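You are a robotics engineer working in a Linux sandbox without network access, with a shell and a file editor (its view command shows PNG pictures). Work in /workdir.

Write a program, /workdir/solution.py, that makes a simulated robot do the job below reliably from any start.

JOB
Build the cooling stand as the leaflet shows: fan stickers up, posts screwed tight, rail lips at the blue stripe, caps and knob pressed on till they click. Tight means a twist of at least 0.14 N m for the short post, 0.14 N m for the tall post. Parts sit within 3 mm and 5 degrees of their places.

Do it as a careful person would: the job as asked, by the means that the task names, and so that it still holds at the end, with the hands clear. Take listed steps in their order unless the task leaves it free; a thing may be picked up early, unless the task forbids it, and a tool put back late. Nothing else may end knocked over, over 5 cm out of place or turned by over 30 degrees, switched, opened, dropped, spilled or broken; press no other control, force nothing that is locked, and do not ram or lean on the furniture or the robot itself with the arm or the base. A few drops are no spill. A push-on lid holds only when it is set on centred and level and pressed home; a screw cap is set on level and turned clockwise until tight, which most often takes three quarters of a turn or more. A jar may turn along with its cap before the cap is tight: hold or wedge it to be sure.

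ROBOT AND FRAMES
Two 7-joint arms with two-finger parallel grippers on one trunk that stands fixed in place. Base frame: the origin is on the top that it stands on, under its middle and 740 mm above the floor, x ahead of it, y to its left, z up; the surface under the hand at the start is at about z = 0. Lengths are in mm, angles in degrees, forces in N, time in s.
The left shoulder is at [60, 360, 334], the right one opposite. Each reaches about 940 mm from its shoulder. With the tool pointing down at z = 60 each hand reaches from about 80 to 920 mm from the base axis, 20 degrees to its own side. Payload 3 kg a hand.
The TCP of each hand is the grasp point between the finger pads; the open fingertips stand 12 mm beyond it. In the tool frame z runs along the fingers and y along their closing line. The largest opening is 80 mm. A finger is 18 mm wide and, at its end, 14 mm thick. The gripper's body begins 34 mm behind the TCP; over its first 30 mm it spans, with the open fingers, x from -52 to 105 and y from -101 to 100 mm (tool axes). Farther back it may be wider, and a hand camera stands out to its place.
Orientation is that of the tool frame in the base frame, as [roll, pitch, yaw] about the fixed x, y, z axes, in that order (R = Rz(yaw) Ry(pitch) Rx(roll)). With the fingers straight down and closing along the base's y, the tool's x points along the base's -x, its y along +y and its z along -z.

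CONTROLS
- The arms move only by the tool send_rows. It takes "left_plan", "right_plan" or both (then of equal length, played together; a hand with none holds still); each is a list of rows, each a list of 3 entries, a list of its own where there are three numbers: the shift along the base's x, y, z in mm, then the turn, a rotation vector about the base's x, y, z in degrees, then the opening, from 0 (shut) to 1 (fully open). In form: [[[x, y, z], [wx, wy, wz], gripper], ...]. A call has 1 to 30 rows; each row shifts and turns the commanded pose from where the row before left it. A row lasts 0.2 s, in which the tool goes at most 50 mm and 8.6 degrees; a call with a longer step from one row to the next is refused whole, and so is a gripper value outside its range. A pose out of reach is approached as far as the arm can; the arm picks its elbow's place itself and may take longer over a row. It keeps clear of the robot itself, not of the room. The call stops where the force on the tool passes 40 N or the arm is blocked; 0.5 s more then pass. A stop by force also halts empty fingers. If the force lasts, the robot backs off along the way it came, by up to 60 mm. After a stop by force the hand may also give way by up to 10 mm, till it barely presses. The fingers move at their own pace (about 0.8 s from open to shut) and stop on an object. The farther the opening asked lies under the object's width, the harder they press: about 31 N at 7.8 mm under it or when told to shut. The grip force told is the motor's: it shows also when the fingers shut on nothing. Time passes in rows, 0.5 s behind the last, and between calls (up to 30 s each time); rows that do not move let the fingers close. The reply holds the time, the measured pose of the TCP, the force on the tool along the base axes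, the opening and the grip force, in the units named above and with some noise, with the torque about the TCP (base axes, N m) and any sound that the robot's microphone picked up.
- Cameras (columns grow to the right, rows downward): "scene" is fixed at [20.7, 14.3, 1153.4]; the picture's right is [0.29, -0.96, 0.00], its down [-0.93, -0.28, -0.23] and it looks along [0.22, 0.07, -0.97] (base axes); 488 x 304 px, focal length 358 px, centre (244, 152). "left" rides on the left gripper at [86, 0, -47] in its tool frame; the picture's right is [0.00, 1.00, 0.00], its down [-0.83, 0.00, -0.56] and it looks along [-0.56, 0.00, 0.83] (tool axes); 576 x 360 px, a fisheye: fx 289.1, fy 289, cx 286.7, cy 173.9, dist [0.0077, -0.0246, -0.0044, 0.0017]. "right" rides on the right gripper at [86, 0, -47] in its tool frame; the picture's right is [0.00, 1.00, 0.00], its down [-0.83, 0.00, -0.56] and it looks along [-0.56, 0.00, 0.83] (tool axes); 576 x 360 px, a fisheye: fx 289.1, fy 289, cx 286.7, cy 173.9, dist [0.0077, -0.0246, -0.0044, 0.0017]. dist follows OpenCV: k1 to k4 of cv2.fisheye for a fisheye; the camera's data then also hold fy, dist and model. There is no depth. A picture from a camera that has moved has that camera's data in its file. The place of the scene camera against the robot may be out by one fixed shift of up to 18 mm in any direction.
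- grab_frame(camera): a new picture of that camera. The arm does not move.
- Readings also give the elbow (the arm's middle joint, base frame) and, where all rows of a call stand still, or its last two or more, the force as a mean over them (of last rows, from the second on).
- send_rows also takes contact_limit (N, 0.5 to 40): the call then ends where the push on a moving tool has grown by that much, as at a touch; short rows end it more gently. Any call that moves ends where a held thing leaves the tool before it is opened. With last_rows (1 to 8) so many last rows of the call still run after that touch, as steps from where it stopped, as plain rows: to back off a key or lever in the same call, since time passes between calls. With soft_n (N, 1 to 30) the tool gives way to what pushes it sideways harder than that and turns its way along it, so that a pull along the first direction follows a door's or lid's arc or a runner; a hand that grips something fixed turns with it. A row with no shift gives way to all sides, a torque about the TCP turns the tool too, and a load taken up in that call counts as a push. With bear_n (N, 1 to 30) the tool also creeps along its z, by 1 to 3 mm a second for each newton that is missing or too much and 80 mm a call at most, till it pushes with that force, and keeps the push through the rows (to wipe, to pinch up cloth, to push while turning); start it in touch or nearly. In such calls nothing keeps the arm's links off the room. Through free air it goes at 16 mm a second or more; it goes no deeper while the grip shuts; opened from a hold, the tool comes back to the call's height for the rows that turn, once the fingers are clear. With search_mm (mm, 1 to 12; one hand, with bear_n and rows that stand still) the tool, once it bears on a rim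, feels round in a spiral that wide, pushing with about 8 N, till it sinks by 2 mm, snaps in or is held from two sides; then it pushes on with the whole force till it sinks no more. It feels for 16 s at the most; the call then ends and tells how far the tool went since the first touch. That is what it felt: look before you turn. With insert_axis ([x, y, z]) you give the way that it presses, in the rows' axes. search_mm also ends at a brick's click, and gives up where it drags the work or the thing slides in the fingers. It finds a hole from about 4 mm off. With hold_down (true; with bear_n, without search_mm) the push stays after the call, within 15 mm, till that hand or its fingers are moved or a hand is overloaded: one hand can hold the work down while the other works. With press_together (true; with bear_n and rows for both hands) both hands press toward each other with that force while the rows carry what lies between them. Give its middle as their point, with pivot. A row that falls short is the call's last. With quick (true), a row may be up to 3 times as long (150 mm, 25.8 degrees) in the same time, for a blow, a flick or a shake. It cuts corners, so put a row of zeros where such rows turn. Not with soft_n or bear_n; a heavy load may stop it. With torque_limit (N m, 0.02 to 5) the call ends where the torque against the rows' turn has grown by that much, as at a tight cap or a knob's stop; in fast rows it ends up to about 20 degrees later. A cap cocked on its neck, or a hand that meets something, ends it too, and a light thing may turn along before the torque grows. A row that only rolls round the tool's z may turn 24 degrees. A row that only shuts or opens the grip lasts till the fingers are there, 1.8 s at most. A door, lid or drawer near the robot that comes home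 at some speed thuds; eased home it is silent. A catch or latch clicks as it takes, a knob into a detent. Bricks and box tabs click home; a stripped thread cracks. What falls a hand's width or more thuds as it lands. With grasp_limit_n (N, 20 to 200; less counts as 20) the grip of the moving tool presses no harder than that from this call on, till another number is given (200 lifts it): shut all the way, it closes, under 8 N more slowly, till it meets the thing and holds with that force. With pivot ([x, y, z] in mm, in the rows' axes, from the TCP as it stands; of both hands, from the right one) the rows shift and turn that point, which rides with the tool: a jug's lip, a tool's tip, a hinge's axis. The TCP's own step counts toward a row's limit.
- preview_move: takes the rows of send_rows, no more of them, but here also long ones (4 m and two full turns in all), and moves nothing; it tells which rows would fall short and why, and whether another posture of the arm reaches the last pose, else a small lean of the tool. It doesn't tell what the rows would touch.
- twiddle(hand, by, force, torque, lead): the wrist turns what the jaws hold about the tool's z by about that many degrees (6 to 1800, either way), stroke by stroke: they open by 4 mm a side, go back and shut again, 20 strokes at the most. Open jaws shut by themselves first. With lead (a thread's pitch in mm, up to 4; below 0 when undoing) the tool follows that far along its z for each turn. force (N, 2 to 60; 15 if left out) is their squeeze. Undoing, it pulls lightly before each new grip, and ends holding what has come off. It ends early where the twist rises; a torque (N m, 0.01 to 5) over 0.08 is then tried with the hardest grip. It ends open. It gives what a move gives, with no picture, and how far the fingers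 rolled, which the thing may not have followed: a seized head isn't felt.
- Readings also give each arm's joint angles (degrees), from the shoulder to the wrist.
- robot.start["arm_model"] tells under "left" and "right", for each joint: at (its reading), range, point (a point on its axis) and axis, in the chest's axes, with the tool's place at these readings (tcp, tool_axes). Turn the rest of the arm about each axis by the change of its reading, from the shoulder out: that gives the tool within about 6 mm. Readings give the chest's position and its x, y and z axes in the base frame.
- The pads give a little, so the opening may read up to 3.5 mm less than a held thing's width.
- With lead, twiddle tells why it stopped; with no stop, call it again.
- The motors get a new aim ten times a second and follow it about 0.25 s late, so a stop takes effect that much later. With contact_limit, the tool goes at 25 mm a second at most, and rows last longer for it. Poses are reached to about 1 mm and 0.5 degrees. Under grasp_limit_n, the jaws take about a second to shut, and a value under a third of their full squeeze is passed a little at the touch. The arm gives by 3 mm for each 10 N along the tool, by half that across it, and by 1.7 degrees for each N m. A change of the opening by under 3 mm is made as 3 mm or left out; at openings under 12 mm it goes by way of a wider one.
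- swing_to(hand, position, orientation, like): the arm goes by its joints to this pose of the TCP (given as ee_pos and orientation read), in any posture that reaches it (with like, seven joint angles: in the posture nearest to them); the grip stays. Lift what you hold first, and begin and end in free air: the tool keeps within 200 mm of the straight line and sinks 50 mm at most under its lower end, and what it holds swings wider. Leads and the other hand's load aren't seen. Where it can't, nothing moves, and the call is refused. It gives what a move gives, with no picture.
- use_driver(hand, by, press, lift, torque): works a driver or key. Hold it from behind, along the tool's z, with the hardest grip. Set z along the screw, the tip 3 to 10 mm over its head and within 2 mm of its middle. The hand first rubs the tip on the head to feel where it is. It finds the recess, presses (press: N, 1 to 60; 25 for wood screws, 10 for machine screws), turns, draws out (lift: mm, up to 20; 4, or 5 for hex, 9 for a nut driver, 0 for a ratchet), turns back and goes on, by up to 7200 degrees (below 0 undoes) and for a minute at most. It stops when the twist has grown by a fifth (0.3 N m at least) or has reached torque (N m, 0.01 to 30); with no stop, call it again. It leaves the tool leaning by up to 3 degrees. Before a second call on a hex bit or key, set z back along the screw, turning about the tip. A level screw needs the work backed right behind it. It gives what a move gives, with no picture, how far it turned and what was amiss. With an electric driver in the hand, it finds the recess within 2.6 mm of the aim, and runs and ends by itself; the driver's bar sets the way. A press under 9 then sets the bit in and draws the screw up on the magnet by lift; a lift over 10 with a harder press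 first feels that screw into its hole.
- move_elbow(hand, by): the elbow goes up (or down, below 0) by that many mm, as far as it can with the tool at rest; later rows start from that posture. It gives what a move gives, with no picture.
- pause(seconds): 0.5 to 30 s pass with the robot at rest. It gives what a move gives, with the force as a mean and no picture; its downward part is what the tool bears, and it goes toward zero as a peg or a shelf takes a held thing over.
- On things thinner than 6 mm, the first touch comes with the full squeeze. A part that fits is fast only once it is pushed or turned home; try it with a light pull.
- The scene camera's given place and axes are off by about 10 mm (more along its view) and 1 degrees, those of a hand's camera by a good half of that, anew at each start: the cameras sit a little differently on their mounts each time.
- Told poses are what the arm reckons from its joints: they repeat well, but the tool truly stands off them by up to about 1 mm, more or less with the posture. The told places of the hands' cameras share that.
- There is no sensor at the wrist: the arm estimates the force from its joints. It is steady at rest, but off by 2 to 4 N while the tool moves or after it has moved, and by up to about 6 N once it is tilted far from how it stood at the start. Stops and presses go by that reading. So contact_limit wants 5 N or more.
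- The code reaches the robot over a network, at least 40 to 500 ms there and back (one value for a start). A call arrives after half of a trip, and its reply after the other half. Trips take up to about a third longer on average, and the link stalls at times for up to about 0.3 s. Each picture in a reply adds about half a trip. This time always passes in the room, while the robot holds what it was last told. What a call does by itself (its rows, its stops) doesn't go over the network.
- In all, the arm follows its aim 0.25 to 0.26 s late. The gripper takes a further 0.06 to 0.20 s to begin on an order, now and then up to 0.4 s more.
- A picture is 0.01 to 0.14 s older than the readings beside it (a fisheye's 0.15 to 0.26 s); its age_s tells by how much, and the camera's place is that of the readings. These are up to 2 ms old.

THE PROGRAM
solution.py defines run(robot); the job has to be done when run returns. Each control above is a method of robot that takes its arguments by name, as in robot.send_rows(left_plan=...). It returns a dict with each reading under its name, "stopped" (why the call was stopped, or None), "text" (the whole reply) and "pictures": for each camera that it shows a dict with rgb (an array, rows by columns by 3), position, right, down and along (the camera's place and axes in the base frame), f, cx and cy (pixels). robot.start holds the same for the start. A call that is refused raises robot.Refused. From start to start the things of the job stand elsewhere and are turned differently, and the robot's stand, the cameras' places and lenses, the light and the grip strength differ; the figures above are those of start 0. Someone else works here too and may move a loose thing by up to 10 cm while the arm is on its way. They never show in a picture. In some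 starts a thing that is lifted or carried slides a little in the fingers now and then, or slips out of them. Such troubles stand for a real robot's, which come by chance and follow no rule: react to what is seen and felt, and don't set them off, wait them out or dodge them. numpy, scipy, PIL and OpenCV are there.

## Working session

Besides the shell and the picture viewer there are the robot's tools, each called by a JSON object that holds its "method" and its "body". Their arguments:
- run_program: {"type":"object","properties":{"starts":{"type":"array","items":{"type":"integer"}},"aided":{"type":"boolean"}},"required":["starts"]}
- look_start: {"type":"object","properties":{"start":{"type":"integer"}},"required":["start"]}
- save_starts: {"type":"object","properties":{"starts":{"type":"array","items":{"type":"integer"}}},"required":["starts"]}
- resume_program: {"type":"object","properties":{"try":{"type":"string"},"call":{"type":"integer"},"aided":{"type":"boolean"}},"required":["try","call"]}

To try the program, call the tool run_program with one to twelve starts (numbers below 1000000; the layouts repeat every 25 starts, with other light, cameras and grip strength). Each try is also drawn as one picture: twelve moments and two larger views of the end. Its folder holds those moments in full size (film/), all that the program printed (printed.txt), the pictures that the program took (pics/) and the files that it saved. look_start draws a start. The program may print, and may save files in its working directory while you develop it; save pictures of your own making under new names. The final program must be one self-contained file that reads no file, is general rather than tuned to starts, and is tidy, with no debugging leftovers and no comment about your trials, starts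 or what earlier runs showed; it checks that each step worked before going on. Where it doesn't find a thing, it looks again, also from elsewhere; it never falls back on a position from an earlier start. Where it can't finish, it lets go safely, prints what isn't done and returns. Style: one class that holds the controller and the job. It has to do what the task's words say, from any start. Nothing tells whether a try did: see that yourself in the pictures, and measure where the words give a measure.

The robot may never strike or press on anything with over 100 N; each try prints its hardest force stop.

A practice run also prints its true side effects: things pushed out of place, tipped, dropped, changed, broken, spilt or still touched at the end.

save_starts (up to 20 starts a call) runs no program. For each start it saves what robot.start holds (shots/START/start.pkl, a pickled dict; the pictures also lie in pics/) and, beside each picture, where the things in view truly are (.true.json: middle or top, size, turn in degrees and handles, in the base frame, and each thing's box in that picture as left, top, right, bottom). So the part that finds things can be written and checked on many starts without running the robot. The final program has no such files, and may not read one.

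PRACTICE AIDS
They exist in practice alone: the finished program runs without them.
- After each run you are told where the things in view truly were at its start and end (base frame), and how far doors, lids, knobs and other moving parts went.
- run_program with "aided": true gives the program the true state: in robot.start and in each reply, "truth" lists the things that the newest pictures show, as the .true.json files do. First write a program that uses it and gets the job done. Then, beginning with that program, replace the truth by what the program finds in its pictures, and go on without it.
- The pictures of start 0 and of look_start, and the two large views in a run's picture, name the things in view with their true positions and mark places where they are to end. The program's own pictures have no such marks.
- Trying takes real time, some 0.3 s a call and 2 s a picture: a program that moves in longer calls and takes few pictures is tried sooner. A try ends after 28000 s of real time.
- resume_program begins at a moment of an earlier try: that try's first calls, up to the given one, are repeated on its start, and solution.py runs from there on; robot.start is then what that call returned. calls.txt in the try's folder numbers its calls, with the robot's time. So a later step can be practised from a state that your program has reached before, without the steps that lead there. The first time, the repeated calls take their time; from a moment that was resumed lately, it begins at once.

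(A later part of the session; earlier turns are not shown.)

```bash
cd /workdir; cat src/f_planning.py src/h_job.py
```

```text
    # ------------------------------------------------------------------------------------------ choosing moves

    def stance(self, hand, part, pose, grip, lift=HOVER, shut=False):
        """The cost of coming straight down to a grip on the part at a pose, and the postures above it and at it."""
        tool, width = pose @ grip, 0 if shut else min(round(span(part.model, grip)) + 2 * FINGER_ROOM, 80)
        key = (hand, id(part), width, lift, (np.round(tool, 1) + 0).tobytes())
        if key not in self.stances:
            shape = np.vstack([HAND_BODY, finger_points(width)])
            points = np.array([carry(backed(tool, height), shape[:, :3]) for height in (0, 15, 35, lift)])
            gap = self.hand_gap(hand, points, shape[:, 3], parked(OTHER[hand], tool[:3, 3]), [part]).min()
            shunned = any(hand == other and max(map(norm, difference(bad, tool))) < 17 for other, bad in self.shunned)
            self.stances[key] = np.inf, None
            if gap > 0.3 and (points[0, :, 2] > np.minimum(shape[:, 3], 14)).all() and not shunned:
                cost, track = self.reach(hand, [backed(tool, lift), tool])
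                self.stances[key] = cost + (max(8 - gap, 0) / 3) ** 2, track
        return self.stances[key]

    def takes(self, part, pose, tilts, changes=((),)):
        """The ways to take hold of the part at a pose, easiest first; tilts are pairs for taking and setting down."""
        options = []
        for pair, change in itertools.product(tilts, changes):
            for grip, hand in itertools.product(grips(part.model, pose, *pair, *change), HANDS):
                cost, track = self.stance(hand, part, pose, grip)
                if cost < np.inf:
                    options.append(Record(part=part, hand=hand, grip=grip, tilts=pair, cost=cost, start=track[0]))
        return sorted(options, key=lambda option: option.cost)

    def move_of(self, take, cost, track, end=None, rest=None, push=None):
        """A take that leads to an end pose on the plate or to a pose on the table, maybe by way of a push."""
        cost += take.cost + (norm(track[0] - take.start) / 40 if cost < np.inf else 0)
        return Record(**{**vars(take), 'cost': cost, 'track': track, 'end': end, 'rest': rest, 'push': push})

    def seat_stance(self, part, seat, hand, grip, end):
        """The stance for seating the part at an end pose. A post needs room for a stroke as well."""
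        cost, track = self.stance(hand, part, end, grip, seat.lift)
        if seat.screwed and cost < np.inf:
            room = [self.stance(hand, part, end @ frame(yaw=-angle), grip, seat.lift)[0] for angle in STROKE]
            cost += np.sum(np.cumsum(np.array(room) > 12) > 0) if room[1] < np.inf else np.inf
        return cost, track

    def seat_grip(self, part, seat):
        """The easiest grip on the part in its seat, with the least tilts of the hand that will do."""
        end = self.plate @ seat.pose
        for tilts in TILTS:
            options = [Record(cost=self.seat_stance(part, seat, hand, grip, end)[0], hand=hand, grip=grip, tilts=tilts)
                       for tilt in tilts for grip in grips(part.model, end, tilt, tilt) for hand in HANDS]
            options = [option for option in options if option.cost < 20]
            if options:
                return min(options, key=lambda option: option.cost)
        self.shunned = []
        raise Trouble(f'no hand reaches the place of the {seat.kind}')

    def to_seat(self, takes, seat):
        """The easiest move that brings the part to the seat with one of the takes, or None."""
        best = Record(cost=np.inf)
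        for take in takes:
            for angle in take.part.model.turns if take.cost < best.cost else ():
                end = seat.pose @ frame(yaw=angle)
                move = self.move_of(take, *self.seat_stance(take.part, seat, take.hand, take.grip, self.plate @ end), end)
                best = min(best, move, key=lambda option: option.cost)
        return best if best.cost < np.inf else None

    def free_spots(self, part, toward):
        """Spots on the table for setting a part down: roomy, easy to reach and on the way toward a place."""
        here = middle(part.model, part.pose)[:2]
        grid = np.array([here] + list(itertools.product(range(170, 620, 30), range(-510, 511, 30))))
        points = np.c_[grid, np.full(len(grid), 10)]
        room = distance(self.things([part]) + self.fixtures(), points)
        cost = (norm(grid - here, axis=1) + norm(grid - toward[:2], axis=1) + 3 * np.maximum(110 - room, 0)
                + 4 * np.maximum(230 - distance(BASE_COLUMNS, points), 0))
        spots = []
        for i in np.argsort(cost):
            if room[i] > 35 and all(norm(grid[i] - spot) > 70 for spot in spots + self.taken_spots):
                spots.append(grid[i])
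        return spots[:14]

    def to_table(self, part, takes, toward, helps=None):
        """The easiest move with one of the takes that sets the part down in a pose that helps, or None."""
        takes = list({(take.hand, take.tilts): take for take in takes[::-1]}.values())
        around = self.things([part]) + self.room()
        for spot in self.free_spots(part, toward) if takes else ():
            moves = []
            for take, yaw in itertools.product(takes, range(0, 360, 30)):
                rest = resting(part.model, tool_frame((*spot, 0), yaw, take.tilts[1]) @ inv(take.grip))
                if distance(around, carry(rest, part.model.edges[::5, 0])).min() > 20:
                    stance = self.stance(take.hand, part, release_pose(rest, take.grip), take.grip)
                    moves.append(self.move_of(take, *stance, rest=rest))
            for move in sorted(moves, key=lambda move: move.cost)[:12]:
                if move.cost < 40 and (helps is None or helps(settled(part.model, move.rest))):
                    return move
        return None

    def is_free(self, part, pose, shift):
        """Whether the part can slide over the table by a shift."""
        return distance(self.things([part]) + self.fixtures(), swept(part.model, pose, shift)[1:]).min() > 5

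    def pushes(self, part):
        """Straight and free ways over the table that bring the part to where it is easy to take, easiest first."""
        pushes = []
        for yaw, length in itertools.product(facings(part.model, part.pose), (60, 100, 140, 200)):
            shift = length * turn('z', yaw)[:, 0]
            takes = self.takes(part, nudged(part.pose, shift), pairs_of(EASY_TILTS)) if self.is_free(part, part.pose, shift) else []
            if takes:
                cost = min(take.cost + abs(take.tilts[0]) / 10 for take in takes) + length / 50
                pushes += [push_of(part, part.pose, yaw, length, 0, lead, cost) for lead in (6, 26)]
        return sorted(pushes, key=lambda push: push.cost)

    def to_right(self, rail, pose):
        """The move that tips a rail which lies on the table at a pose over toward its underside, or None."""
        top = carry(pose, corners(rail.model.solids[0]))[:, 2].max()
        push = push_of(rail, pose, heading(-pose[:, 2]), 36, top - 6, 6, 0)
        return top < 32 and self.is_free(rail, pose, push.shift) and self.to_shove([push], pose)

    def to_shove(self, pushes, pose):
        """The easiest move that makes one of the pushes with the shut fingertips, or None."""
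        best = Record(cost=30)
        for push, tilt, yaw, hand in itertools.product(pushes, EASY_TILTS + TILTS[3], range(0, 360, 90), HANDS):
            extra, grip = push.cost + abs(tilt) / 10, inv(pose) @ push.behind @ fingertips(yaw, tilt)
            if extra + 2 < best.cost:
                stances = [self.stance(hand, push.part, nudged(pose, share * push.shift), grip, shut=True) for share in (0, 0.5, 1)]
                move = Record(part=push.part, hand=hand, grip=grip, push=push, track=(), cost=extra + max(cost for cost, _ in stances))
                best = min(best, move, key=lambda option: option.cost)
        return best if best.cost < 30 else None

    def to_rake(self, pushes, rail):
        """The easiest move that makes one of the pushes with the lower end of a rail and puts the rail back, or None."""
        best, takes = Record(cost=30), self.takes(rail, rail.pose, pairs_of(EASY_TILTS))
        for push, rake in itertools.product(pushes if takes else (), RAKES):
            if push.cost + 5 > best.cost:
                break
            pose = push.behind @ rake
            gap = min(self.fixed_gap(swept(rail.model, pose, shift), 0, [push.part, rail]).min()
                      for shift in (push.shift, (0, 0, HOVER)))
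            extra = push.cost + (max(12 - gap, 0) / 3) ** 2
            for take in takes if gap > 2.5 and extra + 5 < best.cost else ():
                stances = [self.stance(take.hand, rail, nudged(pose, share * push.shift), take.grip) for share in (0, 0.5, 1)]
                move = self.move_of(take, extra + max(cost for cost, _ in stances), stances[0][1], rest=rail.pose,
                                    push=Record(**vars(push), pose=pose))
                best = min(best, move, key=lambda option: option.cost)
        return best if best.cost < 30 else None

    def moves(self, seat):
        """Moves that bring a part nearer to the seat, best first: straight there, turned over, or to a better spot."""
        def direct(part, pose):
            return stands(part.model, pose) and self.to_seat(self.takes(part, pose, pairs_of(tilts)), seat)

        def turned_over(part, pose, helps=None):
            if 'rail' in part.kind:
                return self.to_right(part, pose)
            return self.to_table(part, self.takes(part, pose, FLIPS), there, helps)

        def ready(part):
            return lambda pose: direct(part, pose) if upright(pose) else turned_over(part, pose)

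        there, level = (self.plate @ seat.pose)[:3, 3], list(map(pairs_of, TILTS))
        loose = [part for part in self.parts if not part.seated]
        parts = sorted((part for part in loose if part.kind == seat.kind),
                       key=lambda part: (not stands(part.model, part.pose), norm(part.pose[:3, 3] - there)))
        parts = [part for part in parts if self.lies_on_plate(part)] or parts
        tilts = self.seat_grip(parts[0], seat).tilts
        for part in parts:
            yield direct(part, part.pose)
        for part in parts:
            for helps in () if stands(part.model, part.pose) else (ready(part), None):
                yield turned_over(part, part.pose, helps)
            for pairs in level:
                yield self.to_table(part, self.takes(part, part.pose, pairs), there, ready(part))
        for part, pairs in itertools.product(parts, level):
            yield self.to_table(part, self.takes(part, part.pose, pairs), there,
                                lambda pose: norm((pose - part.pose)[:3, 3]) > 100)
        for part in parts:
            for changes, pairs in itertools.product(odd_grips(part.model, part.pose), level[:3]):
                yield self.to_table(part, self.takes(part, part.pose, pairs, changes), there,
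                                    lambda pose: self.takes(part, pose, level[0]))
        for part in parts:
            pushes = self.pushes(part)
            yield self.to_shove(pushes, part.pose)
            for rail in loose:
                yield 'rail' in rail.kind and upright(rail.pose) and rail is not part and self.to_rake(pushes, rail)
        for part in parts:
            near = [other for other in loose if other is not part and apart(part, other.model, other.pose) < 150]
            near.sort(key=lambda other: (not self.frees(part, other), apart(part, other.model, other.pose)))
            for other, pairs in itertools.product(near, level):
                yield self.to_table(other, self.takes(other, other.pose, pairs), other.pose[:3, 3],
                                    lambda pose: apart(part, other.model, pose) > 160)

    def lies_on_plate(self, part):
        return distance(placed([box(300, 190, 20, 200)], self.plate), carry(part.pose, part.model.body)).min() < 0

    def frees(self, part, other):
        """Whether the part could be taken if another one were not there."""
        parts, self.parts, self.stances = self.parts, [kept for kept in self.parts if kept is not other], {}
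        free = any(self.takes(part, part.pose, pairs_of(tilts)) for tilts in TILTS)
        self.parts, self.stances = parts, {}
        return free

    def next_move(self, seat):
        self.stances = {}
        move = next(filter(None, self.moves(seat)), None)
        if move is None:
            self.shunned, self.taken_spots = [], []
            self.lose(next(part for part in self.parts if part.kind == seat.kind and not part.seated), 'cannot be taken')
        return move

    def onward(self, hand, seat):
        """Another move for the part in a hand, when the last one has failed, or None."""
        self.stances, part = {}, self.held[hand]
        part.failures += 1
        take = Record(**{**vars(part.move), 'cost': 0, 'start': self.joints(hand)})
        move = seat and take.rest is None and part.failures < 3 and self.to_seat([take], seat)
        for after in take.tilts[::-1] if part.failures < 8 else ():
            take.tilts = take.tilts[0], after
            move = move or self.to_table(part, [take], self.pose(hand)[:3, 3])
        return move or None

    # ------------------------------------------------------------------------------------------ the job

    def holder(self):
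        return next((hand for hand in HANDS if self.held[hand]), None)

    def deliver(self, move, seat):
        if move.push:
            self.rake(move)
        elif move.rest is None:
            self.seat_part(move, seat)
        else:
            self.set_down(move)

    def put_down(self, hand):
        """Lowers the held part onto whatever is below it, and lets go."""
        part, pose = self.held[hand], self.pose(hand)
        self.free_air[hand] = pose[2, 3]
        self.lower(hand, raised(pose, headroom(tilt_of(pose)) - pose[2, 3]), 3)
        part.pose = self.pose(hand) @ part.grasp
        self.forget(part)
        self.let_go(hand)

    def advance(self, seat):
        """Does the one thing that is needed next for a seat."""
        hand = self.holder()
        if hand:
            move = self.onward(hand, seat if self.surveyed else None)
            return self.deliver(move, seat) if move else self.put_down(hand)
        if self.lost and self.surveyed:
            return self.seek(self.lost.pop(0))
        if not self.surveyed or (self.missing(seat.kind) and not seat.part):
            return self.survey()
        if seat.part:
            return self.screw_tight(seat) if seat.screwed else self.press_home(seat)
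        move = self.next_move(seat)
        if move.push and move.push.part is move.part:
            return self.shove(move)
        self.pick_up(move)
        self.deliver(move, seat)

    def back_off(self):
        """After a trouble, lifts what is held and not yet seated, and lets go of anything else."""
        for hand in HANDS:
            if self.held[hand] and not self.held[hand].seated:
                self.rise(hand)
            else:
                self.let_go(hand)

    def attempt(self, action, *arguments):
        """Tells whether an action went without trouble."""
        try:
            action(*arguments)
        except (Trouble, self.robot.Refused) as trouble:
            print(trouble)
            return False
        return True

    def build(self):
        """Works through the seats in the leaflet's order, and at the end takes the hands clear."""
        for seat in self.seats:
            self.shunned = []
            for _ in range(STEPS):
                if not seat.done and not self.attempt(self.advance, seat):
                    self.attempt(self.back_off) or self.attempt(self.back_off)
            if not seat.done:
                break
        if self.holder():
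            self.attempt(self.put_down, self.holder())
        for hand in HANDS:
            self.attempt(self.follow, hand, parked(hand, np.array([600, 0])))
        left = [seat.kind for seat in self.seats if not seat.done]
        print('Not done: ' + ', '.join(left) if left else 'The stand is built.')


def run(robot):
    StandBuilder(robot).build()
```

```bash
cd /workdir; cat src/g_handling.py
```

```text
    # ------------------------------------------------------------------------------------------ handling parts

    def come_over(self, hand, tool, lift=HOVER, later=()):
        """Travels to the posture from which the hand comes straight down to a pose."""
        track = self.reach(hand, [backed(tool, lift), tool])[1]
        try:
            if track is None:
                raise Trouble(f'the {hand} hand does not reach its place')
            self.travel(hand, track, later)
            if not self.allows(hand, self.rows_to(hand, tool, 10)):
                raise Trouble(f'the {hand} hand cannot come down')
        except Trouble:
            self.shunned.append((hand, tool))
            raise
        self.free_air[hand] = self.pose(hand)[2, 3]

    def reach_round(self, hand, tool):
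        """Comes down to a pose with the fingers round a part. Tells whether nothing was in the way."""
        self.glide(hand, backed(tool, self.pose(hand)[2, 3] - tool[2, 3]))
        return self.lower(hand, backed(tool, 3), 4) < 2 and self.lower(hand, tool, 1.5) < 2

    def shut_on(self, hand, part, grip, slack=0.0):
        """Shuts the fingers on a part. With slack, it may turn between them till it is narrower by that much."""
        self.grip(hand, 0)
        if not -3 - slack < self.opening(hand) + 1 - span(part.model, grip) < 3:
            self.lose(part, 'is not between the fingers')

    def close_in(self, move, opening):
        """Comes over a loose part, looks where it lies, and comes down to it with the fingers at some opening."""
        hand, part, grip = move.hand, move.part, move.grip
        self.grip(hand, opening or 80)
        self.come_over(hand, part.pose @ grip, later=move.track)
        fit = fit_pose([self.look(hand)], part.model, part.pose, planar(part.model, part.pose, 3),
                       blockers=self.things([part]))
        if fit.score < 0.25 and fit.share < 0.6:
            self.lose(part, 'is no longer where it was', [FAR])
        part.pose = fit.pose
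        if not opening:
            self.grip(hand, 0)
        if not self.reach_round(hand, part.pose @ grip):
            self.shunned.append((hand, part.pose @ grip))
            self.lose(part, 'could not be reached round')

    def shove(self, move):
        """Pushes a part with the shut fingertips."""
        hand, part = move.hand, move.part
        self.close_in(move, 0)
        tool = self.pose(hand)
        self.lower(hand, nudged(tool, move.push.shift), 4)
        part.pose = nudged(part.pose, (self.pose(hand) - tool)[:3, 3] - move.push.lead)
        self.forget(part)
        self.glide(hand, nudged(self.pose(hand), -move.push.shift / 12))
        self.rise(hand)

    def pick_up(self, move):
        hand, part, grip = move.hand, move.part, move.grip
        width = span(part.model, grip)
        self.close_in(move, width + 2 * FINGER_ROOM)
        self.shut_on(hand, part, grip, width - part.model.size[part.model.size < width + 1].max())
        part.grasp, part.width = inv(self.pose(hand)) @ part.pose, self.opening(hand)
        part.grasp[1, 3] = inv(grip)[1, 3]
        self.held[hand], part.move, part.failures = part, move, 0
        self.rise(hand)

    def find_in_hand(self, hand, view):
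        """Measures how the held part sits in the fingers, for it may have slid. Tells whether it was seen there."""
        part, fits = self.held[hand], []
        for slide in (0, 5, 10):
            pose = raised(view.tool @ part.grasp, -slide)
            pivot = nudged(view.tool, middle(part.model, pose) - view.tool[:3, 3])
            fits.append(fit_pose([view], part.model, pose, (2.5, 0.5, 2.5, 0.4, 3, 0.4), pivot))
            if fits[0].share > 0.75:
                break
        fit = max(fits, key=lambda fit: fit.share)
        if fit.share > 0.5:
            part.grasp = inv(view.tool) @ fit.pose
        return fit.share > 0.5

    def find_seat(self, seat, view, load=()):
        """Finds the plate afresh in a close picture, and gives its pose as it appears round the seat."""
        pivot = frame(carry(self.plate, (*seat.pose[:2, 3], PLATE_TOP)))
        others = [solid for part in self.parts if part.seated for solid in placed(part.model.solids, part.pose)]
        fit = fit_pose([view], MODELS['plate'], self.plate, (2, 2, 0.7, 0.05, 0.05, 0.6), pivot, others + list(load))
        if fit.share < 0.45:
            self.surveyed = False
            raise Trouble('the plate is no longer where it was')
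        self.place_plate(frame((*fit.pose[:2, 3], 0), heading(fit.pose[:, 0])))
        return fit.pose

    def let_go(self, hand):
        """Opens the fingers a little and draws the hand up."""
        self.held[hand] = None
        if not self.jaws[hand]:
            self.grip(hand, self.opening(hand) + 1 + 2 * FINGER_ROOM)
        self.rise(hand)

    def set_down(self, move):
        """Sets the held part down on the table. How it came to rest has to be seen afterwards."""
        hand, part = move.hand, move.part
        self.come_over(hand, release_pose(move.rest, move.grip) @ move.grip)
        seen = self.find_in_hand(hand, self.look(hand))
        tool = release_pose(move.rest, inv(part.grasp)) @ inv(part.grasp)
        self.glide(hand, raised(tool, self.pose(hand)[2, 3] - tool[2, 3]))
        above = self.lower(hand, raised(tool, 6), 4 if seen else 2) + 6
        if (above if above > 8 else self.lower(hand, raised(tool, -0.7), 1.2)) > (5 if seen else 25):
            self.taken_spots.append(move.rest[:2, 3])
            raise Trouble(f'something is in the way of setting the {part.kind} down')
        part.pose = settled(part.model, move.rest)
        self.forget(part)
        self.let_go(hand)

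    def rake(self, move):
        """Slides a part over the table with the held rail, and puts the rail back."""
        hand, rail, push = move.hand, move.part, move.push
        self.come_over(hand, push.pose @ move.grip)
        self.shunned.append((hand, push.pose @ move.grip))
        if not self.find_in_hand(hand, self.look(hand)):
            raise Trouble(f'the {rail.kind} is out of place in the fingers')
        tool = push.pose @ inv(rail.grasp)
        if not self.reach_round(hand, tool):
            raise Trouble(f'the {rail.kind} does not get behind the {push.part.kind}')
        self.lower(hand, nudged(tool, push.shift), 4)
        push.part.pose = nudged(push.part.pose, (self.pose(hand) - tool)[:3, 3] - push.lead)
        self.glide(hand, nudged(self.pose(hand), -push.shift / 12))
        self.rise(hand)
        self.set_down(move)
        self.forget(push.part)

    def thread_on(self, move, seat):
        """Lowers the held part onto its pins, stud or pegs."""
        hand, part = move.hand, move.part
        self.come_over(hand, self.plate @ move.end @ move.grip, seat.lift)
        view = self.look(hand)
        if not self.find_in_hand(hand, view):
            raise Trouble(f'the {part.kind} is out of place in the fingers')
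        home = self.find_seat(seat, view, placed(part.model.solids, view.tool @ part.grasp)) @ move.end @ inv(part.grasp)
        self.glide(hand, raised(home, seat.lift))
        if self.lower(hand, raised(home, seat.depth + 2.5), 4) > 3:
            raise Trouble(f'the {part.kind} met something over its place')
        self.glide(hand, raised(home, seat.depth + 2), 3)
        self.clicked = False
        if self.lower(hand, raised(home, -1), 1.3) - 1 > seat.proud:
            self.send(hand, STILL * 10, bear_n=28 if seat.pressed else 10, search_mm=4, insert_axis=DOWN)
            below = raised(self.pose(hand), home[2, 3] - 1 - self.pose(hand)[2, 3])
            if not self.clicked and self.lower(hand, below, 1.3) - 1 > seat.proud:
                raise Trouble(f'the {part.kind} would not go onto its place')
        self.occupy(seat, part, move.end)

    def occupy(self, seat, part, end):
        part.pose, part.seated, seat.part, seat.end = self.plate @ end, True, part, end
        seat.done = not seat.pressed and not seat.screwed

    def check_seat(self, hand, seat, proud):
        """Looks whether the part sits in its seat, no higher than given."""
        view, part = self.look(hand), seat.part
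        pose = self.find_seat(seat, view) @ inv(self.plate) @ part.pose
        fit = fit_pose([view], part.model, pose, (1, 1, 2, 0.5, 0.5, 0.5), blockers=self.things([part]))
        if fit.share < 0.35 or norm(fit.x[:2]) > 3 or fit.x[2] > proud:
            self.lose(part, 'is not in its place')

    def seat_part(self, move, seat):
        """Puts the held part in its seat; presses a cap or the knob home, and starts a post on its thread."""
        hand, part = move.hand, move.part
        self.thread_on(move, seat)
        if seat.pressed:
            seat.done = self.press(hand)
        if seat.screwed:
            axis = frame((self.pose(hand) @ part.grasp)[:3, 3])
            self.stroke(hand, axis, self.turning_room(hand, part, axis, -1, 60))
        self.let_go(hand)
        self.check_seat(hand, seat, seat.proud + 1)

    def press(self, hand):
        """Presses straight down till a click is heard."""
        for force in (24, 30):
            if not self.clicked:
                self.send(hand, STILL * 8, bear_n=force, insert_axis=DOWN)
        return self.clicked

    def press_home(self, seat):
        """Presses a cap or the knob with the shut fingertips."""
        part, take = seat.part, self.seat_grip(seat.part, seat)
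        grip = raised(take.grip, part.model.size[2] + 12 - take.grip[2, 3])
        self.grip(take.hand, 0)
        self.come_over(take.hand, self.plate @ seat.pose @ grip)
        tool = self.find_seat(seat, self.look(take.hand)) @ seat.pose @ grip
        self.clicked = False
        self.lower(take.hand, raised(tool, 14), 4)
        self.lower(take.hand, raised(tool, -2), 1.3)
        seat.done = self.press(take.hand)
        self.rise(take.hand)
        self.check_seat(take.hand, seat, seat.proud)

    def turning_room(self, hand, part, axis, side, most):
        """How far the hand can turn round a post's axis, in one direction."""
        tool, joints, angle = self.pose(hand), self.joints(hand), 0
        shape = np.vstack([HAND_BODY, finger_points(part.model.size[0] + 2 * FINGER_ROOM)])
        while angle < most:
            pose = altered(tool, (0, 0, 0, 0, 0, side * (angle + 15)), axis)
            options = postures(hand, pose, self.limits)
            if not len(options):
                break
            nearest = options[norm(options - joints, axis=1).argmin()]
            gap = self.hand_gap(hand, carry(pose, shape[:, :3])[None], shape[:, 3], self.joints(OTHER[hand]), [part])
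            if norm(nearest - joints) > 45 or gap[0] < 1 or self.strain(hand, nearest[None])[0] > 14:
                break
            joints, angle = nearest, angle + 15
        while angle and not self.allows(hand, self.rows_round(hand, axis, side * angle)):
            angle -= 15
        return angle

    def rows_round(self, hand, axis, angle, goal=None):
        """Rows that turn the hand round an axis, and that end at a goal if one is given."""
        poses = [altered(self.pose(hand), (0, 0, 0, 0, 0, part), axis)
                 for part in np.linspace(0, angle, int(np.ceil(abs(angle) / 7.5)) + 1)]
        poses += [] if goal is None else [goal]
        return [difference(*pair) for pair in zip(poses, poses[1:])] + STILL

    def stroke(self, hand, axis, angle):
        """Turns the post in the fingers clockwise, opens them, and gives the twist that it bore at the end."""
        if not self.send(hand, self.rows_round(hand, axis, -angle), torque_limit=0.25):
            self.send(hand, self.rows_round(hand, axis, -4))
        loaded, self.held[hand] = self.now[hand + '_torque'][2], None
        self.grip(hand, self.opening(hand) + 1 + 2 * FINGER_ROOM)
        return loaded - self.now[hand + '_torque'][2]

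    def screw_tight(self, seat):
        """Turns a post that stands on its stud, stroke by stroke, till several in a row have met the twist asked."""
        part, take = seat.part, self.seat_grip(seat.part, seat)
        hand, grip = take.hand, raised(take.grip, 2)
        self.grip(hand, part.model.size[0] + 2 * FINGER_ROOM)
        self.come_over(hand, self.plate @ seat.pose @ grip, seat.lift)
        axis = self.find_seat(seat, self.look(hand)) @ seat.pose
        if not self.reach_round(hand, axis @ grip):
            self.lose(part, 'could not be reached round')
        ahead = self.turning_room(hand, part, axis, -1, 120)
        behind = self.turning_room(hand, part, axis, 1, 120 - ahead)
        if ahead + behind < 15:
            self.shunned.append((hand, axis @ grip))
            raise Trouble(f'there is no room to turn the {part.kind}')
        start, twists, turned = altered(axis, (0, 0, 0, 0, 0, behind)) @ grip, [0.0] * 8, 0
        while not seat.done and turned < 2400 and len(twists) < 150:
            back = difference(self.pose(hand), start)[1][2]
            self.send(hand, self.rows_round(hand, axis, back, start))
            self.shut_on(hand, part, grip)
            twists.append(self.stroke(hand, axis, ahead + behind))
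            turned += back
            seat.done = (min(twists[-3:]) > TIGHT and np.mean(twists[-3:]) > TIGHT + 0.04) or np.mean(twists[-8:]) > TIGHT
        self.let_go(hand)
        self.check_seat(hand, seat, 2)
```

```bash
cd /workdir; cat src/b_parts.py
```

```text
# ---------------------------------------------------------------------------------------------------- the parts

BEVEL = np.array([0.11, 0.11, 0.27])                # by this much the outline of a round part falls short of its size


def outline(solid):
    """Samples of a solid's edges: rows of point, direction and the normals of the two faces that meet there."""
    pose, half, is_round = solid
    if is_round:
        half = half - BEVEL
        angle = np.radians(np.arange(0, 361, 6 if half[0] > 4 else 15))
        ring = half[0] * np.c_[np.cos(angle), np.sin(angle), 0 * angle]
    else:
        ring = np.array([(1, 1, 0), (-1, 1, 0), (-1, -1, 0), (1, -1, 0), (1, 1, 0)]) * half
    up = np.array([0, 0, 1.0])
    faces = np.cross(np.diff(ring, axis=0), up)
    rows = []
    for i, face in enumerate(faces):
        rows += [segment(ring[i] + side * half[2] * up, ring[i + 1] + side * half[2] * up, side * up, face)
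                 for side in (-1, 1)]
        rows.append(segment(ring[i] - half[2] * up, ring[i] + half[2] * up, faces[i - 1], face, 1.5))
    rows = np.concatenate(rows) @ pose[:3, :3].T
    rows[:, 0] += pose[:3, 3]
    return rows


def segment(start, end, face=(0, 0, 1), other=(0, 0, 0), spacing=3.0):
    """Edge samples along a line. Without a second face it is a mark, seen wherever its face is."""
    start, way = np.array(start, float), np.subtract(end, start)
    count = int(np.ceil(norm(way) / spacing))
    return np.array([(start + way * (i + 0.5) / count, way / norm(way), face, other) for i in range(count)], float)


def path(points, face=(0, 0, 1)):
    return np.concatenate([segment(start, end, face) for start, end in zip(points, points[1:])])


def circle(radius, x, y, z, up=1):
    """Edge samples round a hole or a mark in a face that looks up or down."""
    angle = np.linspace(0, 2 * np.pi, int(12 + 2 * radius), endpoint=False)
    return np.array([((x + radius * np.cos(a), y + radius * np.sin(a), z), (-np.sin(a), np.cos(a), 0), (0, 0, up),
                      (0, 0, 0)) for a in angle])


def inside(solid):
    """Points spread through a solid."""
    pose, half, is_round = solid
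    spots = np.array(list(itertools.product(*[np.linspace(-0.6, 0.6, int(np.clip(size / 3, 3, 7))) for size in half])))
    return carry(pose, spots * half)


def skin(solids, count=120):
    """Points spread evenly over the surface of some solids: rows of point and normal."""
    hull = np.vstack([corners(solid) for solid in solids])
    points = qmc.scale(qmc.Halton(3, seed=0).random(6000), hull.min(0) - 1, hull.max(0) + 1)
    points = points[np.abs(distance(solids, points)) < 0.4][:count]
    normals = [10 * (distance(solids, points + step) - distance(solids, points - step)) for step in np.eye(3) / 20]
    return np.stack([points, np.transpose(normals)], axis=1)


def model(colours, solids, marks=(), alike=360, hold=14, badge=0.0, least_up=-2.0):
    """A kind of part. It looks alike after a turn by `alike`; `hold` is the TCP's height in a grip from above.

    `badge` is the radius of a sticker or hole that tells its top from its underside. Without one, it counts as turned
    over once the upward share of its z is below `least_up`.
    """
    outlines = [outline(solid) for solid in solids]
    edges = np.concatenate(outlines + list(marks))
    owner = np.concatenate([np.full(len(rows), i) for i, rows in enumerate(outlines)] + [np.zeros(len(rows)) for rows in marks])
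    facing = edges[:, 2:] @ Rotation.random(50, 0).apply([0, 0, 1]).T > 0
    return Record(colours=colours.split(), solids=solids, size=2 * solids[0][1], round=solids[0][2], edges=edges, owner=owner,
                  shown=(facing[:, 0] != facing[:, 1]).mean(), body=np.vstack([inside(solid) for solid in solids]),
                  hull=np.vstack([corners(solid) for solid in solids]), skin=skin(solids), turns=np.arange(0, 360, alike),
                  hold=hold, badge=badge, least_up=least_up)


def corner_holes(z, up=1):
    return [circle(2.5, x, y, z, up) for x in (-20, 20) for y in (-20, 20)]


def rail_holes(z, up=1):
    return [circle(4.75, x, 0, z, up) for x in (-STUD_X, STUD_X)]


def post(colour, length):
    return model(colour, [rod(25, 0, length), rod(7.5, length, length + 9)], [circle(3.15, 0, 0, 0, -1)], 15, length - 5, least_up=-0.7)


PLATE_TOP, PIN_TOP, STUD_TOP, SHAFT_TOP = 24, 54, 34, 37
FAN_X, STUD_X, STUD_Y = (-75, 0, 75), 128, 72
PINS = [(x + side * 20, side * 20) for x in FAN_X for side in (-1, 1)]
STUDS = [(x, y) for y in (-STUD_Y, STUD_Y) for x in (-STUD_X, STUD_X)]
STRIPE = [(-100, -93, 24), (100, -93, 24), (100, -85, 24), (-100, -85, 24), (-100, -93, 24)]
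RIM = [(-149.6, -94.6, 23.8), (149.6, -94.6, 23.8), (149.6, 94.6, 23.8), (-149.6, 94.6, 23.8), (-149.6, -94.6, 23.8)]
MODELS = {
    'plate': model('grey', [box(300, 190, 18, PLATE_TOP)], [circle(22, x, 0, 24) for x in FAN_X] + [path(STRIPE), path(RIM)]),
    'fan': model('black orange', [box(50, 50, 0, 15)],
                 [circle(9, 0, 0, 15), circle(23, 0, 0, 15)] + corner_holes(15) + corner_holes(0, -1), 90, badge=9),
    'guard': model('grey', [box(50, 50, 0, 8)], [circle(22.5, 0, 0, 8)] + corner_holes(8) + corner_holes(0, -1), 90, least_up=0),
    'cap': model('red', [rod(12, 0, 13)], [circle(1.9, 0, 0, 0, -1)], 15, badge=1.9),
    'knob': model('orange', [rod(20, 0, 16)], [circle(3, 0, 0, 0, -1)], 15, badge=3),
    'short post': post('blue', 42),
    'tall post': post('black', 66),
    'lipped rail': model('blue', [box(290, 24, 0, 14), box(36, 4, 14, 28, -90, -10), box(36, 4, 14, 28, 90, -10)],
                         rail_holes(14) + rail_holes(0, -1)),
    'plain rail': model('black', [box(290, 24, 0, 14)], rail_holes(14) + rail_holes(0, -1), 180, least_up=0),
}
PLATE_PARTS = ([rod(4, PLATE_TOP, PIN_TOP, *spot) for spot in PINS] + [rod(6, PLATE_TOP, SHAFT_TOP, STUD_X, 0)]
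               + [rod(6, PLATE_TOP, STUD_TOP, *spot) for spot in STUDS])
PLATE_MARKS = [box(204, 12, 23, 24.2, 0, -89)] + [rod(44, 23, 24.2, x) for x in FAN_X]
LEAFLET_BULK = [(frame(roll=60) @ frame((0, 153, -30)), np.array([215, 157, 35.0]), False), box(430, 125, 0, 220, 0, 160)]
FINGER_ROOM, HOVER = 5, 60
TILTS = ((0,), (15, -15), (30, -30), (45,), (55, -32))
EASY_TILTS = sum(TILTS[:3], ())
RAKES = [frame((-12, 0, 0), side) @ frame((-4, 0, 1.8), 0, -slope) @ frame((145, 0, 0), end)      # a rail, ready to push along x
         for side in (-90, 90) for slope in (18, 30) for end in (0, 180)]
FLIPS = ((-32, 58), (50, -40), (-25, 48))           # tilts of the hand that turn a part onto its next face
STROKE = range(15, 121, 15)
TIGHT, STEPS, DOWN = 0.14, 40, [0, 0, -1]


def seats():
    """The places on the plate in the leaflet's order, each with the height of what the part is threaded onto."""
    rows = ([('fan', (x, 0, 24), PIN_TOP) for x in FAN_X] + [('guard', (x, 0, 39), PIN_TOP) for x in FAN_X]
            + [('cap', (x, y, 47), PIN_TOP) for x, y in PINS] + [('knob', (STUD_X, 0, 25.5), SHAFT_TOP)]
            + [('short post' if y < 0 else 'tall post', (x, y, 24), STUD_TOP) for x, y in STUDS]
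            + [('lipped rail', (0, -STUD_Y, 66), 75), ('plain rail', (0, STUD_Y, 90), 99)])
    return [Record(kind=kind, pose=frame(spot), depth=top - spot[2], lift=max(top, PIN_TOP) - spot[2] + 30,
                   proud=6.5 if 'post' in kind else 3.5 if kind in ('cap', 'knob') else 2.5,
                   screwed='post' in kind, pressed=kind in ('cap', 'knob'), part=None, done=False)
            for kind, spot, top in rows]


def resting_poses(kind):
    """For each way in which a part may lie, its poses at all headings, with its middle over the origin."""
    model = MODELS[kind]
    step = 2 if model.size[0] > 100 else 15
    groups = [[frame(yaw=yaw) for yaw in range(0, min(360 // len(model.turns), 180), step)]]
    if 'post' in kind:
        groups.append([frame(yaw=yaw, pitch=90) for yaw in range(0, 360, step)])
    return [[nudged(pose, -middle(model, pose)) for pose in poses] for poses in groups]


def upright(pose):
    return pose[2, 2] > 0.9


def middle(model, pose):
    return (pose @ model.solids[0][0])[:3, 3]


def apart(part, model, pose):
    """How far a model at a pose is from the middle of a part."""
    return distance(placed(model.solids, pose), middle(part.model, part.pose)[None])[0]


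def resting(model, pose, floor=0.0):
    """The pose lowered onto a level surface."""
    return raised(pose, floor + 0.3 - carry(pose, model.hull)[:, 2].min())


def footing(model, pose):
    """The direction in the part's frame that points up once it has toppled to rest, and how near it is to a tipping point."""
    up = pose[2, :3]
    axes = np.array([up * [1, 1, 0] + 1e-9, up * [0, 0, 1] + 1e-9]) if model.round else np.diag(up + 1e-9)
    loads = norm(axes / model.size, axis=1)
    best, second = np.argsort(-loads)[:2]
    return axes[best] / norm(axes[best]), loads[second] / loads[best]


def levelled(model, pose):
    """The pose turned about the part's middle, as it would topple."""
    up = pose[:3, :3] @ footing(model, pose)[0]
    axis = np.cross(up, (0, 0, 1))
    spin = axis * np.degrees(np.arctan2(norm(axis), up[2])) / (norm(axis) + 1e-12)
    return altered(pose, np.r_[0, 0, 0, spin], frame(middle(model, pose)))


def lean_of(model, pose):
    return norm(difference(pose, levelled(model, pose))[1])


def overturned(model, pose):
    return altered(pose, (0, 0, 0, 180, 0, 0), pose @ model.solids[0][0])


def settled(model, pose):
    """The pose in which the part comes to rest when it is let go on the table."""
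    return resting(model, levelled(model, pose))


def stands(model, pose):
    return upright(levelled(model, pose))


def headroom(tilt):
    """How high over a level surface the TCP of a tilted hand has to stay."""
    return np.interp(tilt, (-45, -32, -15, 0, 15, 45, 52, 60), (33.5, 17.3, 16, 14, 16, 17, 18.5, 24))


def tilt_of(tool):
    return np.degrees(np.arctan2(tool[2, 0], -tool[2, 2]))


def release_pose(rest, grip):
    """The part's pose when it is let go: at rest, unless the hand cannot come down that far."""
    tool = rest @ grip
    return raised(rest, max(headroom(tilt_of(tool)) - tool[2, 3], 0))


def span(model, grip):
    """How wide the part is between the fingers."""
    return np.ptp(carry(inv(grip), model.hull)[:, 1])


def pairs_of(tilts):
    """Tilts for taking a part and for setting it down the same way up."""
    return [(tilt, tilt) for tilt in tilts]


def facings(model, pose):
    """The headings along which a part at rest can be taken or pushed."""
    level = abs(pose[2, 2]) > 0.7
    return heading(pose[:, 0 if level else 2]) + np.arange(0, 360, 15 if model.round and level else 90)


def swept(model, pose, shift):
    """Points on a part's edges, at steps along a straight way."""
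    return carry(pose, model.edges[::3, 0]) + np.linspace(0, shift, 13)[:, None]


def grips(model, pose, tilt, after, twist=0, offset=0, rise=0, lean=0):
    """Tool poses in the part's frame that take it with one tilt to its faces and can set it down with another.

    In a tight spot the grip may be twisted, offset by a share of the way to the part's end, higher, or lean sideways.
    """
    pose = settled(model, pose)
    hull, side, level = carry(pose, model.hull), np.sign(after - tilt), abs(pose[2, 2]) > 0.7
    centre, floor, top = middle(model, pose), hull[:, 2].min(), hull[:, 2].max()
    height = floor + rise + max(model.hold if upright(pose) else centre[2] - floor, headroom(tilt))
    if height - 14.5 > (centre[2] - 3 if model.round and not level else top - 5):
        return []
    yaws, half = facings(model, pose) + twist, model.size[0 if level else 2] / 2
    if side and not level:
        yaws = [yaws[1 + side]]
    along = -side * np.clip(headroom(after) + 1 - half, 0, half - 1)
    if not side and tilt in TILTS[-1]:
        along = np.sign(tilt) * min(0.72 * min(half, model.size[0] / 2) + 1, 19)
    found = []
    for yaw in yaws:
        ahead = turn('z', yaw)[:, 0]
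        tool = tool_frame(np.r_[centre[:2], height] + (along + offset * np.ptp(hull @ ahead) / 2) * ahead, yaw, tilt)
        tool = nudged(tool, (0, 0, 0), lean * ahead)
        across = carry(inv(tool), hull)[:, 1]
        if np.ptp(across) < 76 and (distance(placed(model.solids, pose), carry(tool, HAND_BODY[:, :3]))
                                    > HAND_BODY[:, 3] + 2).all():
            found.append(inv(pose) @ tool @ frame((0, (across.min() + across.max()) / 2, 0)))
    return [grip for grip in found if not side or lands_well(model, grip, after)]


def odd_grips(model, pose):
    """Sets of (twist, offset, rise, lean) for a part that the usual grips do not reach, the mildest first."""
    square = model.size[0] > 100 or (model.round and upright(pose))
    twists = (0,) if square else (0, 15, -15) if model.size.max() > 20 else (0, 15, -15, 30, -30, 45)
    leans = [(0, 0), (1.4, 0), (4.5, 8), (4.5, -8)] + [(0, lean) for lean in (-40, -20, 20, 40) if lean_of(model, pose) > 12]
    changes = [(twist, offset, *lean) for twist in twists for offset in np.linspace(-0.7, 0.7, 7) for lean in leans]
    oddness = np.round(np.abs(changes) @ (1 / 30, 4, 1 / 2, 1 / 20))
    return [np.array(changes)[oddness == step] for step in np.unique(oddness)]


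def fingertips(yaw, tilt):
    """The shut hand, ready to push along x."""
    tool, points = tool_frame((0, 0, headroom(tilt)), yaw, tilt), finger_points(0)
    return nudged(tool, (-carry(tool, points[points[:, 3] == 1, :3])[:, 0].max(), 0, 0))


def push_of(part, pose, yaw, length, height, lead, cost):
    """A push along a heading, at some height, that begins a little way behind the part."""
    way = frame((*middle(part.model, pose)[:2], height), yaw)
    back = carry(inv(way) @ pose, corners(part.model.solids[0]) if height else part.model.hull)[:, 0].min()
    return Record(part=part, behind=way @ frame((back - lead, 0, 0)), lead=lead * way[:3, 0], cost=cost + lead / 20,
                  shift=(length + lead) * way[:3, 0])


def lands_well(model, grip, tilt):
    """Whether a part that is let go from a tilted hand has only a little way to fall, and no doubt which way."""
    rest = resting(model, tool_frame((0, 0, 0), 0, tilt) @ inv(grip))
    fall = release_pose(rest, grip)[2, 3] - rest[2, 3]
    return footing(model, rest)[1] < 0.5 and fall < 7 and middle(model, rest)[2] < 40
```

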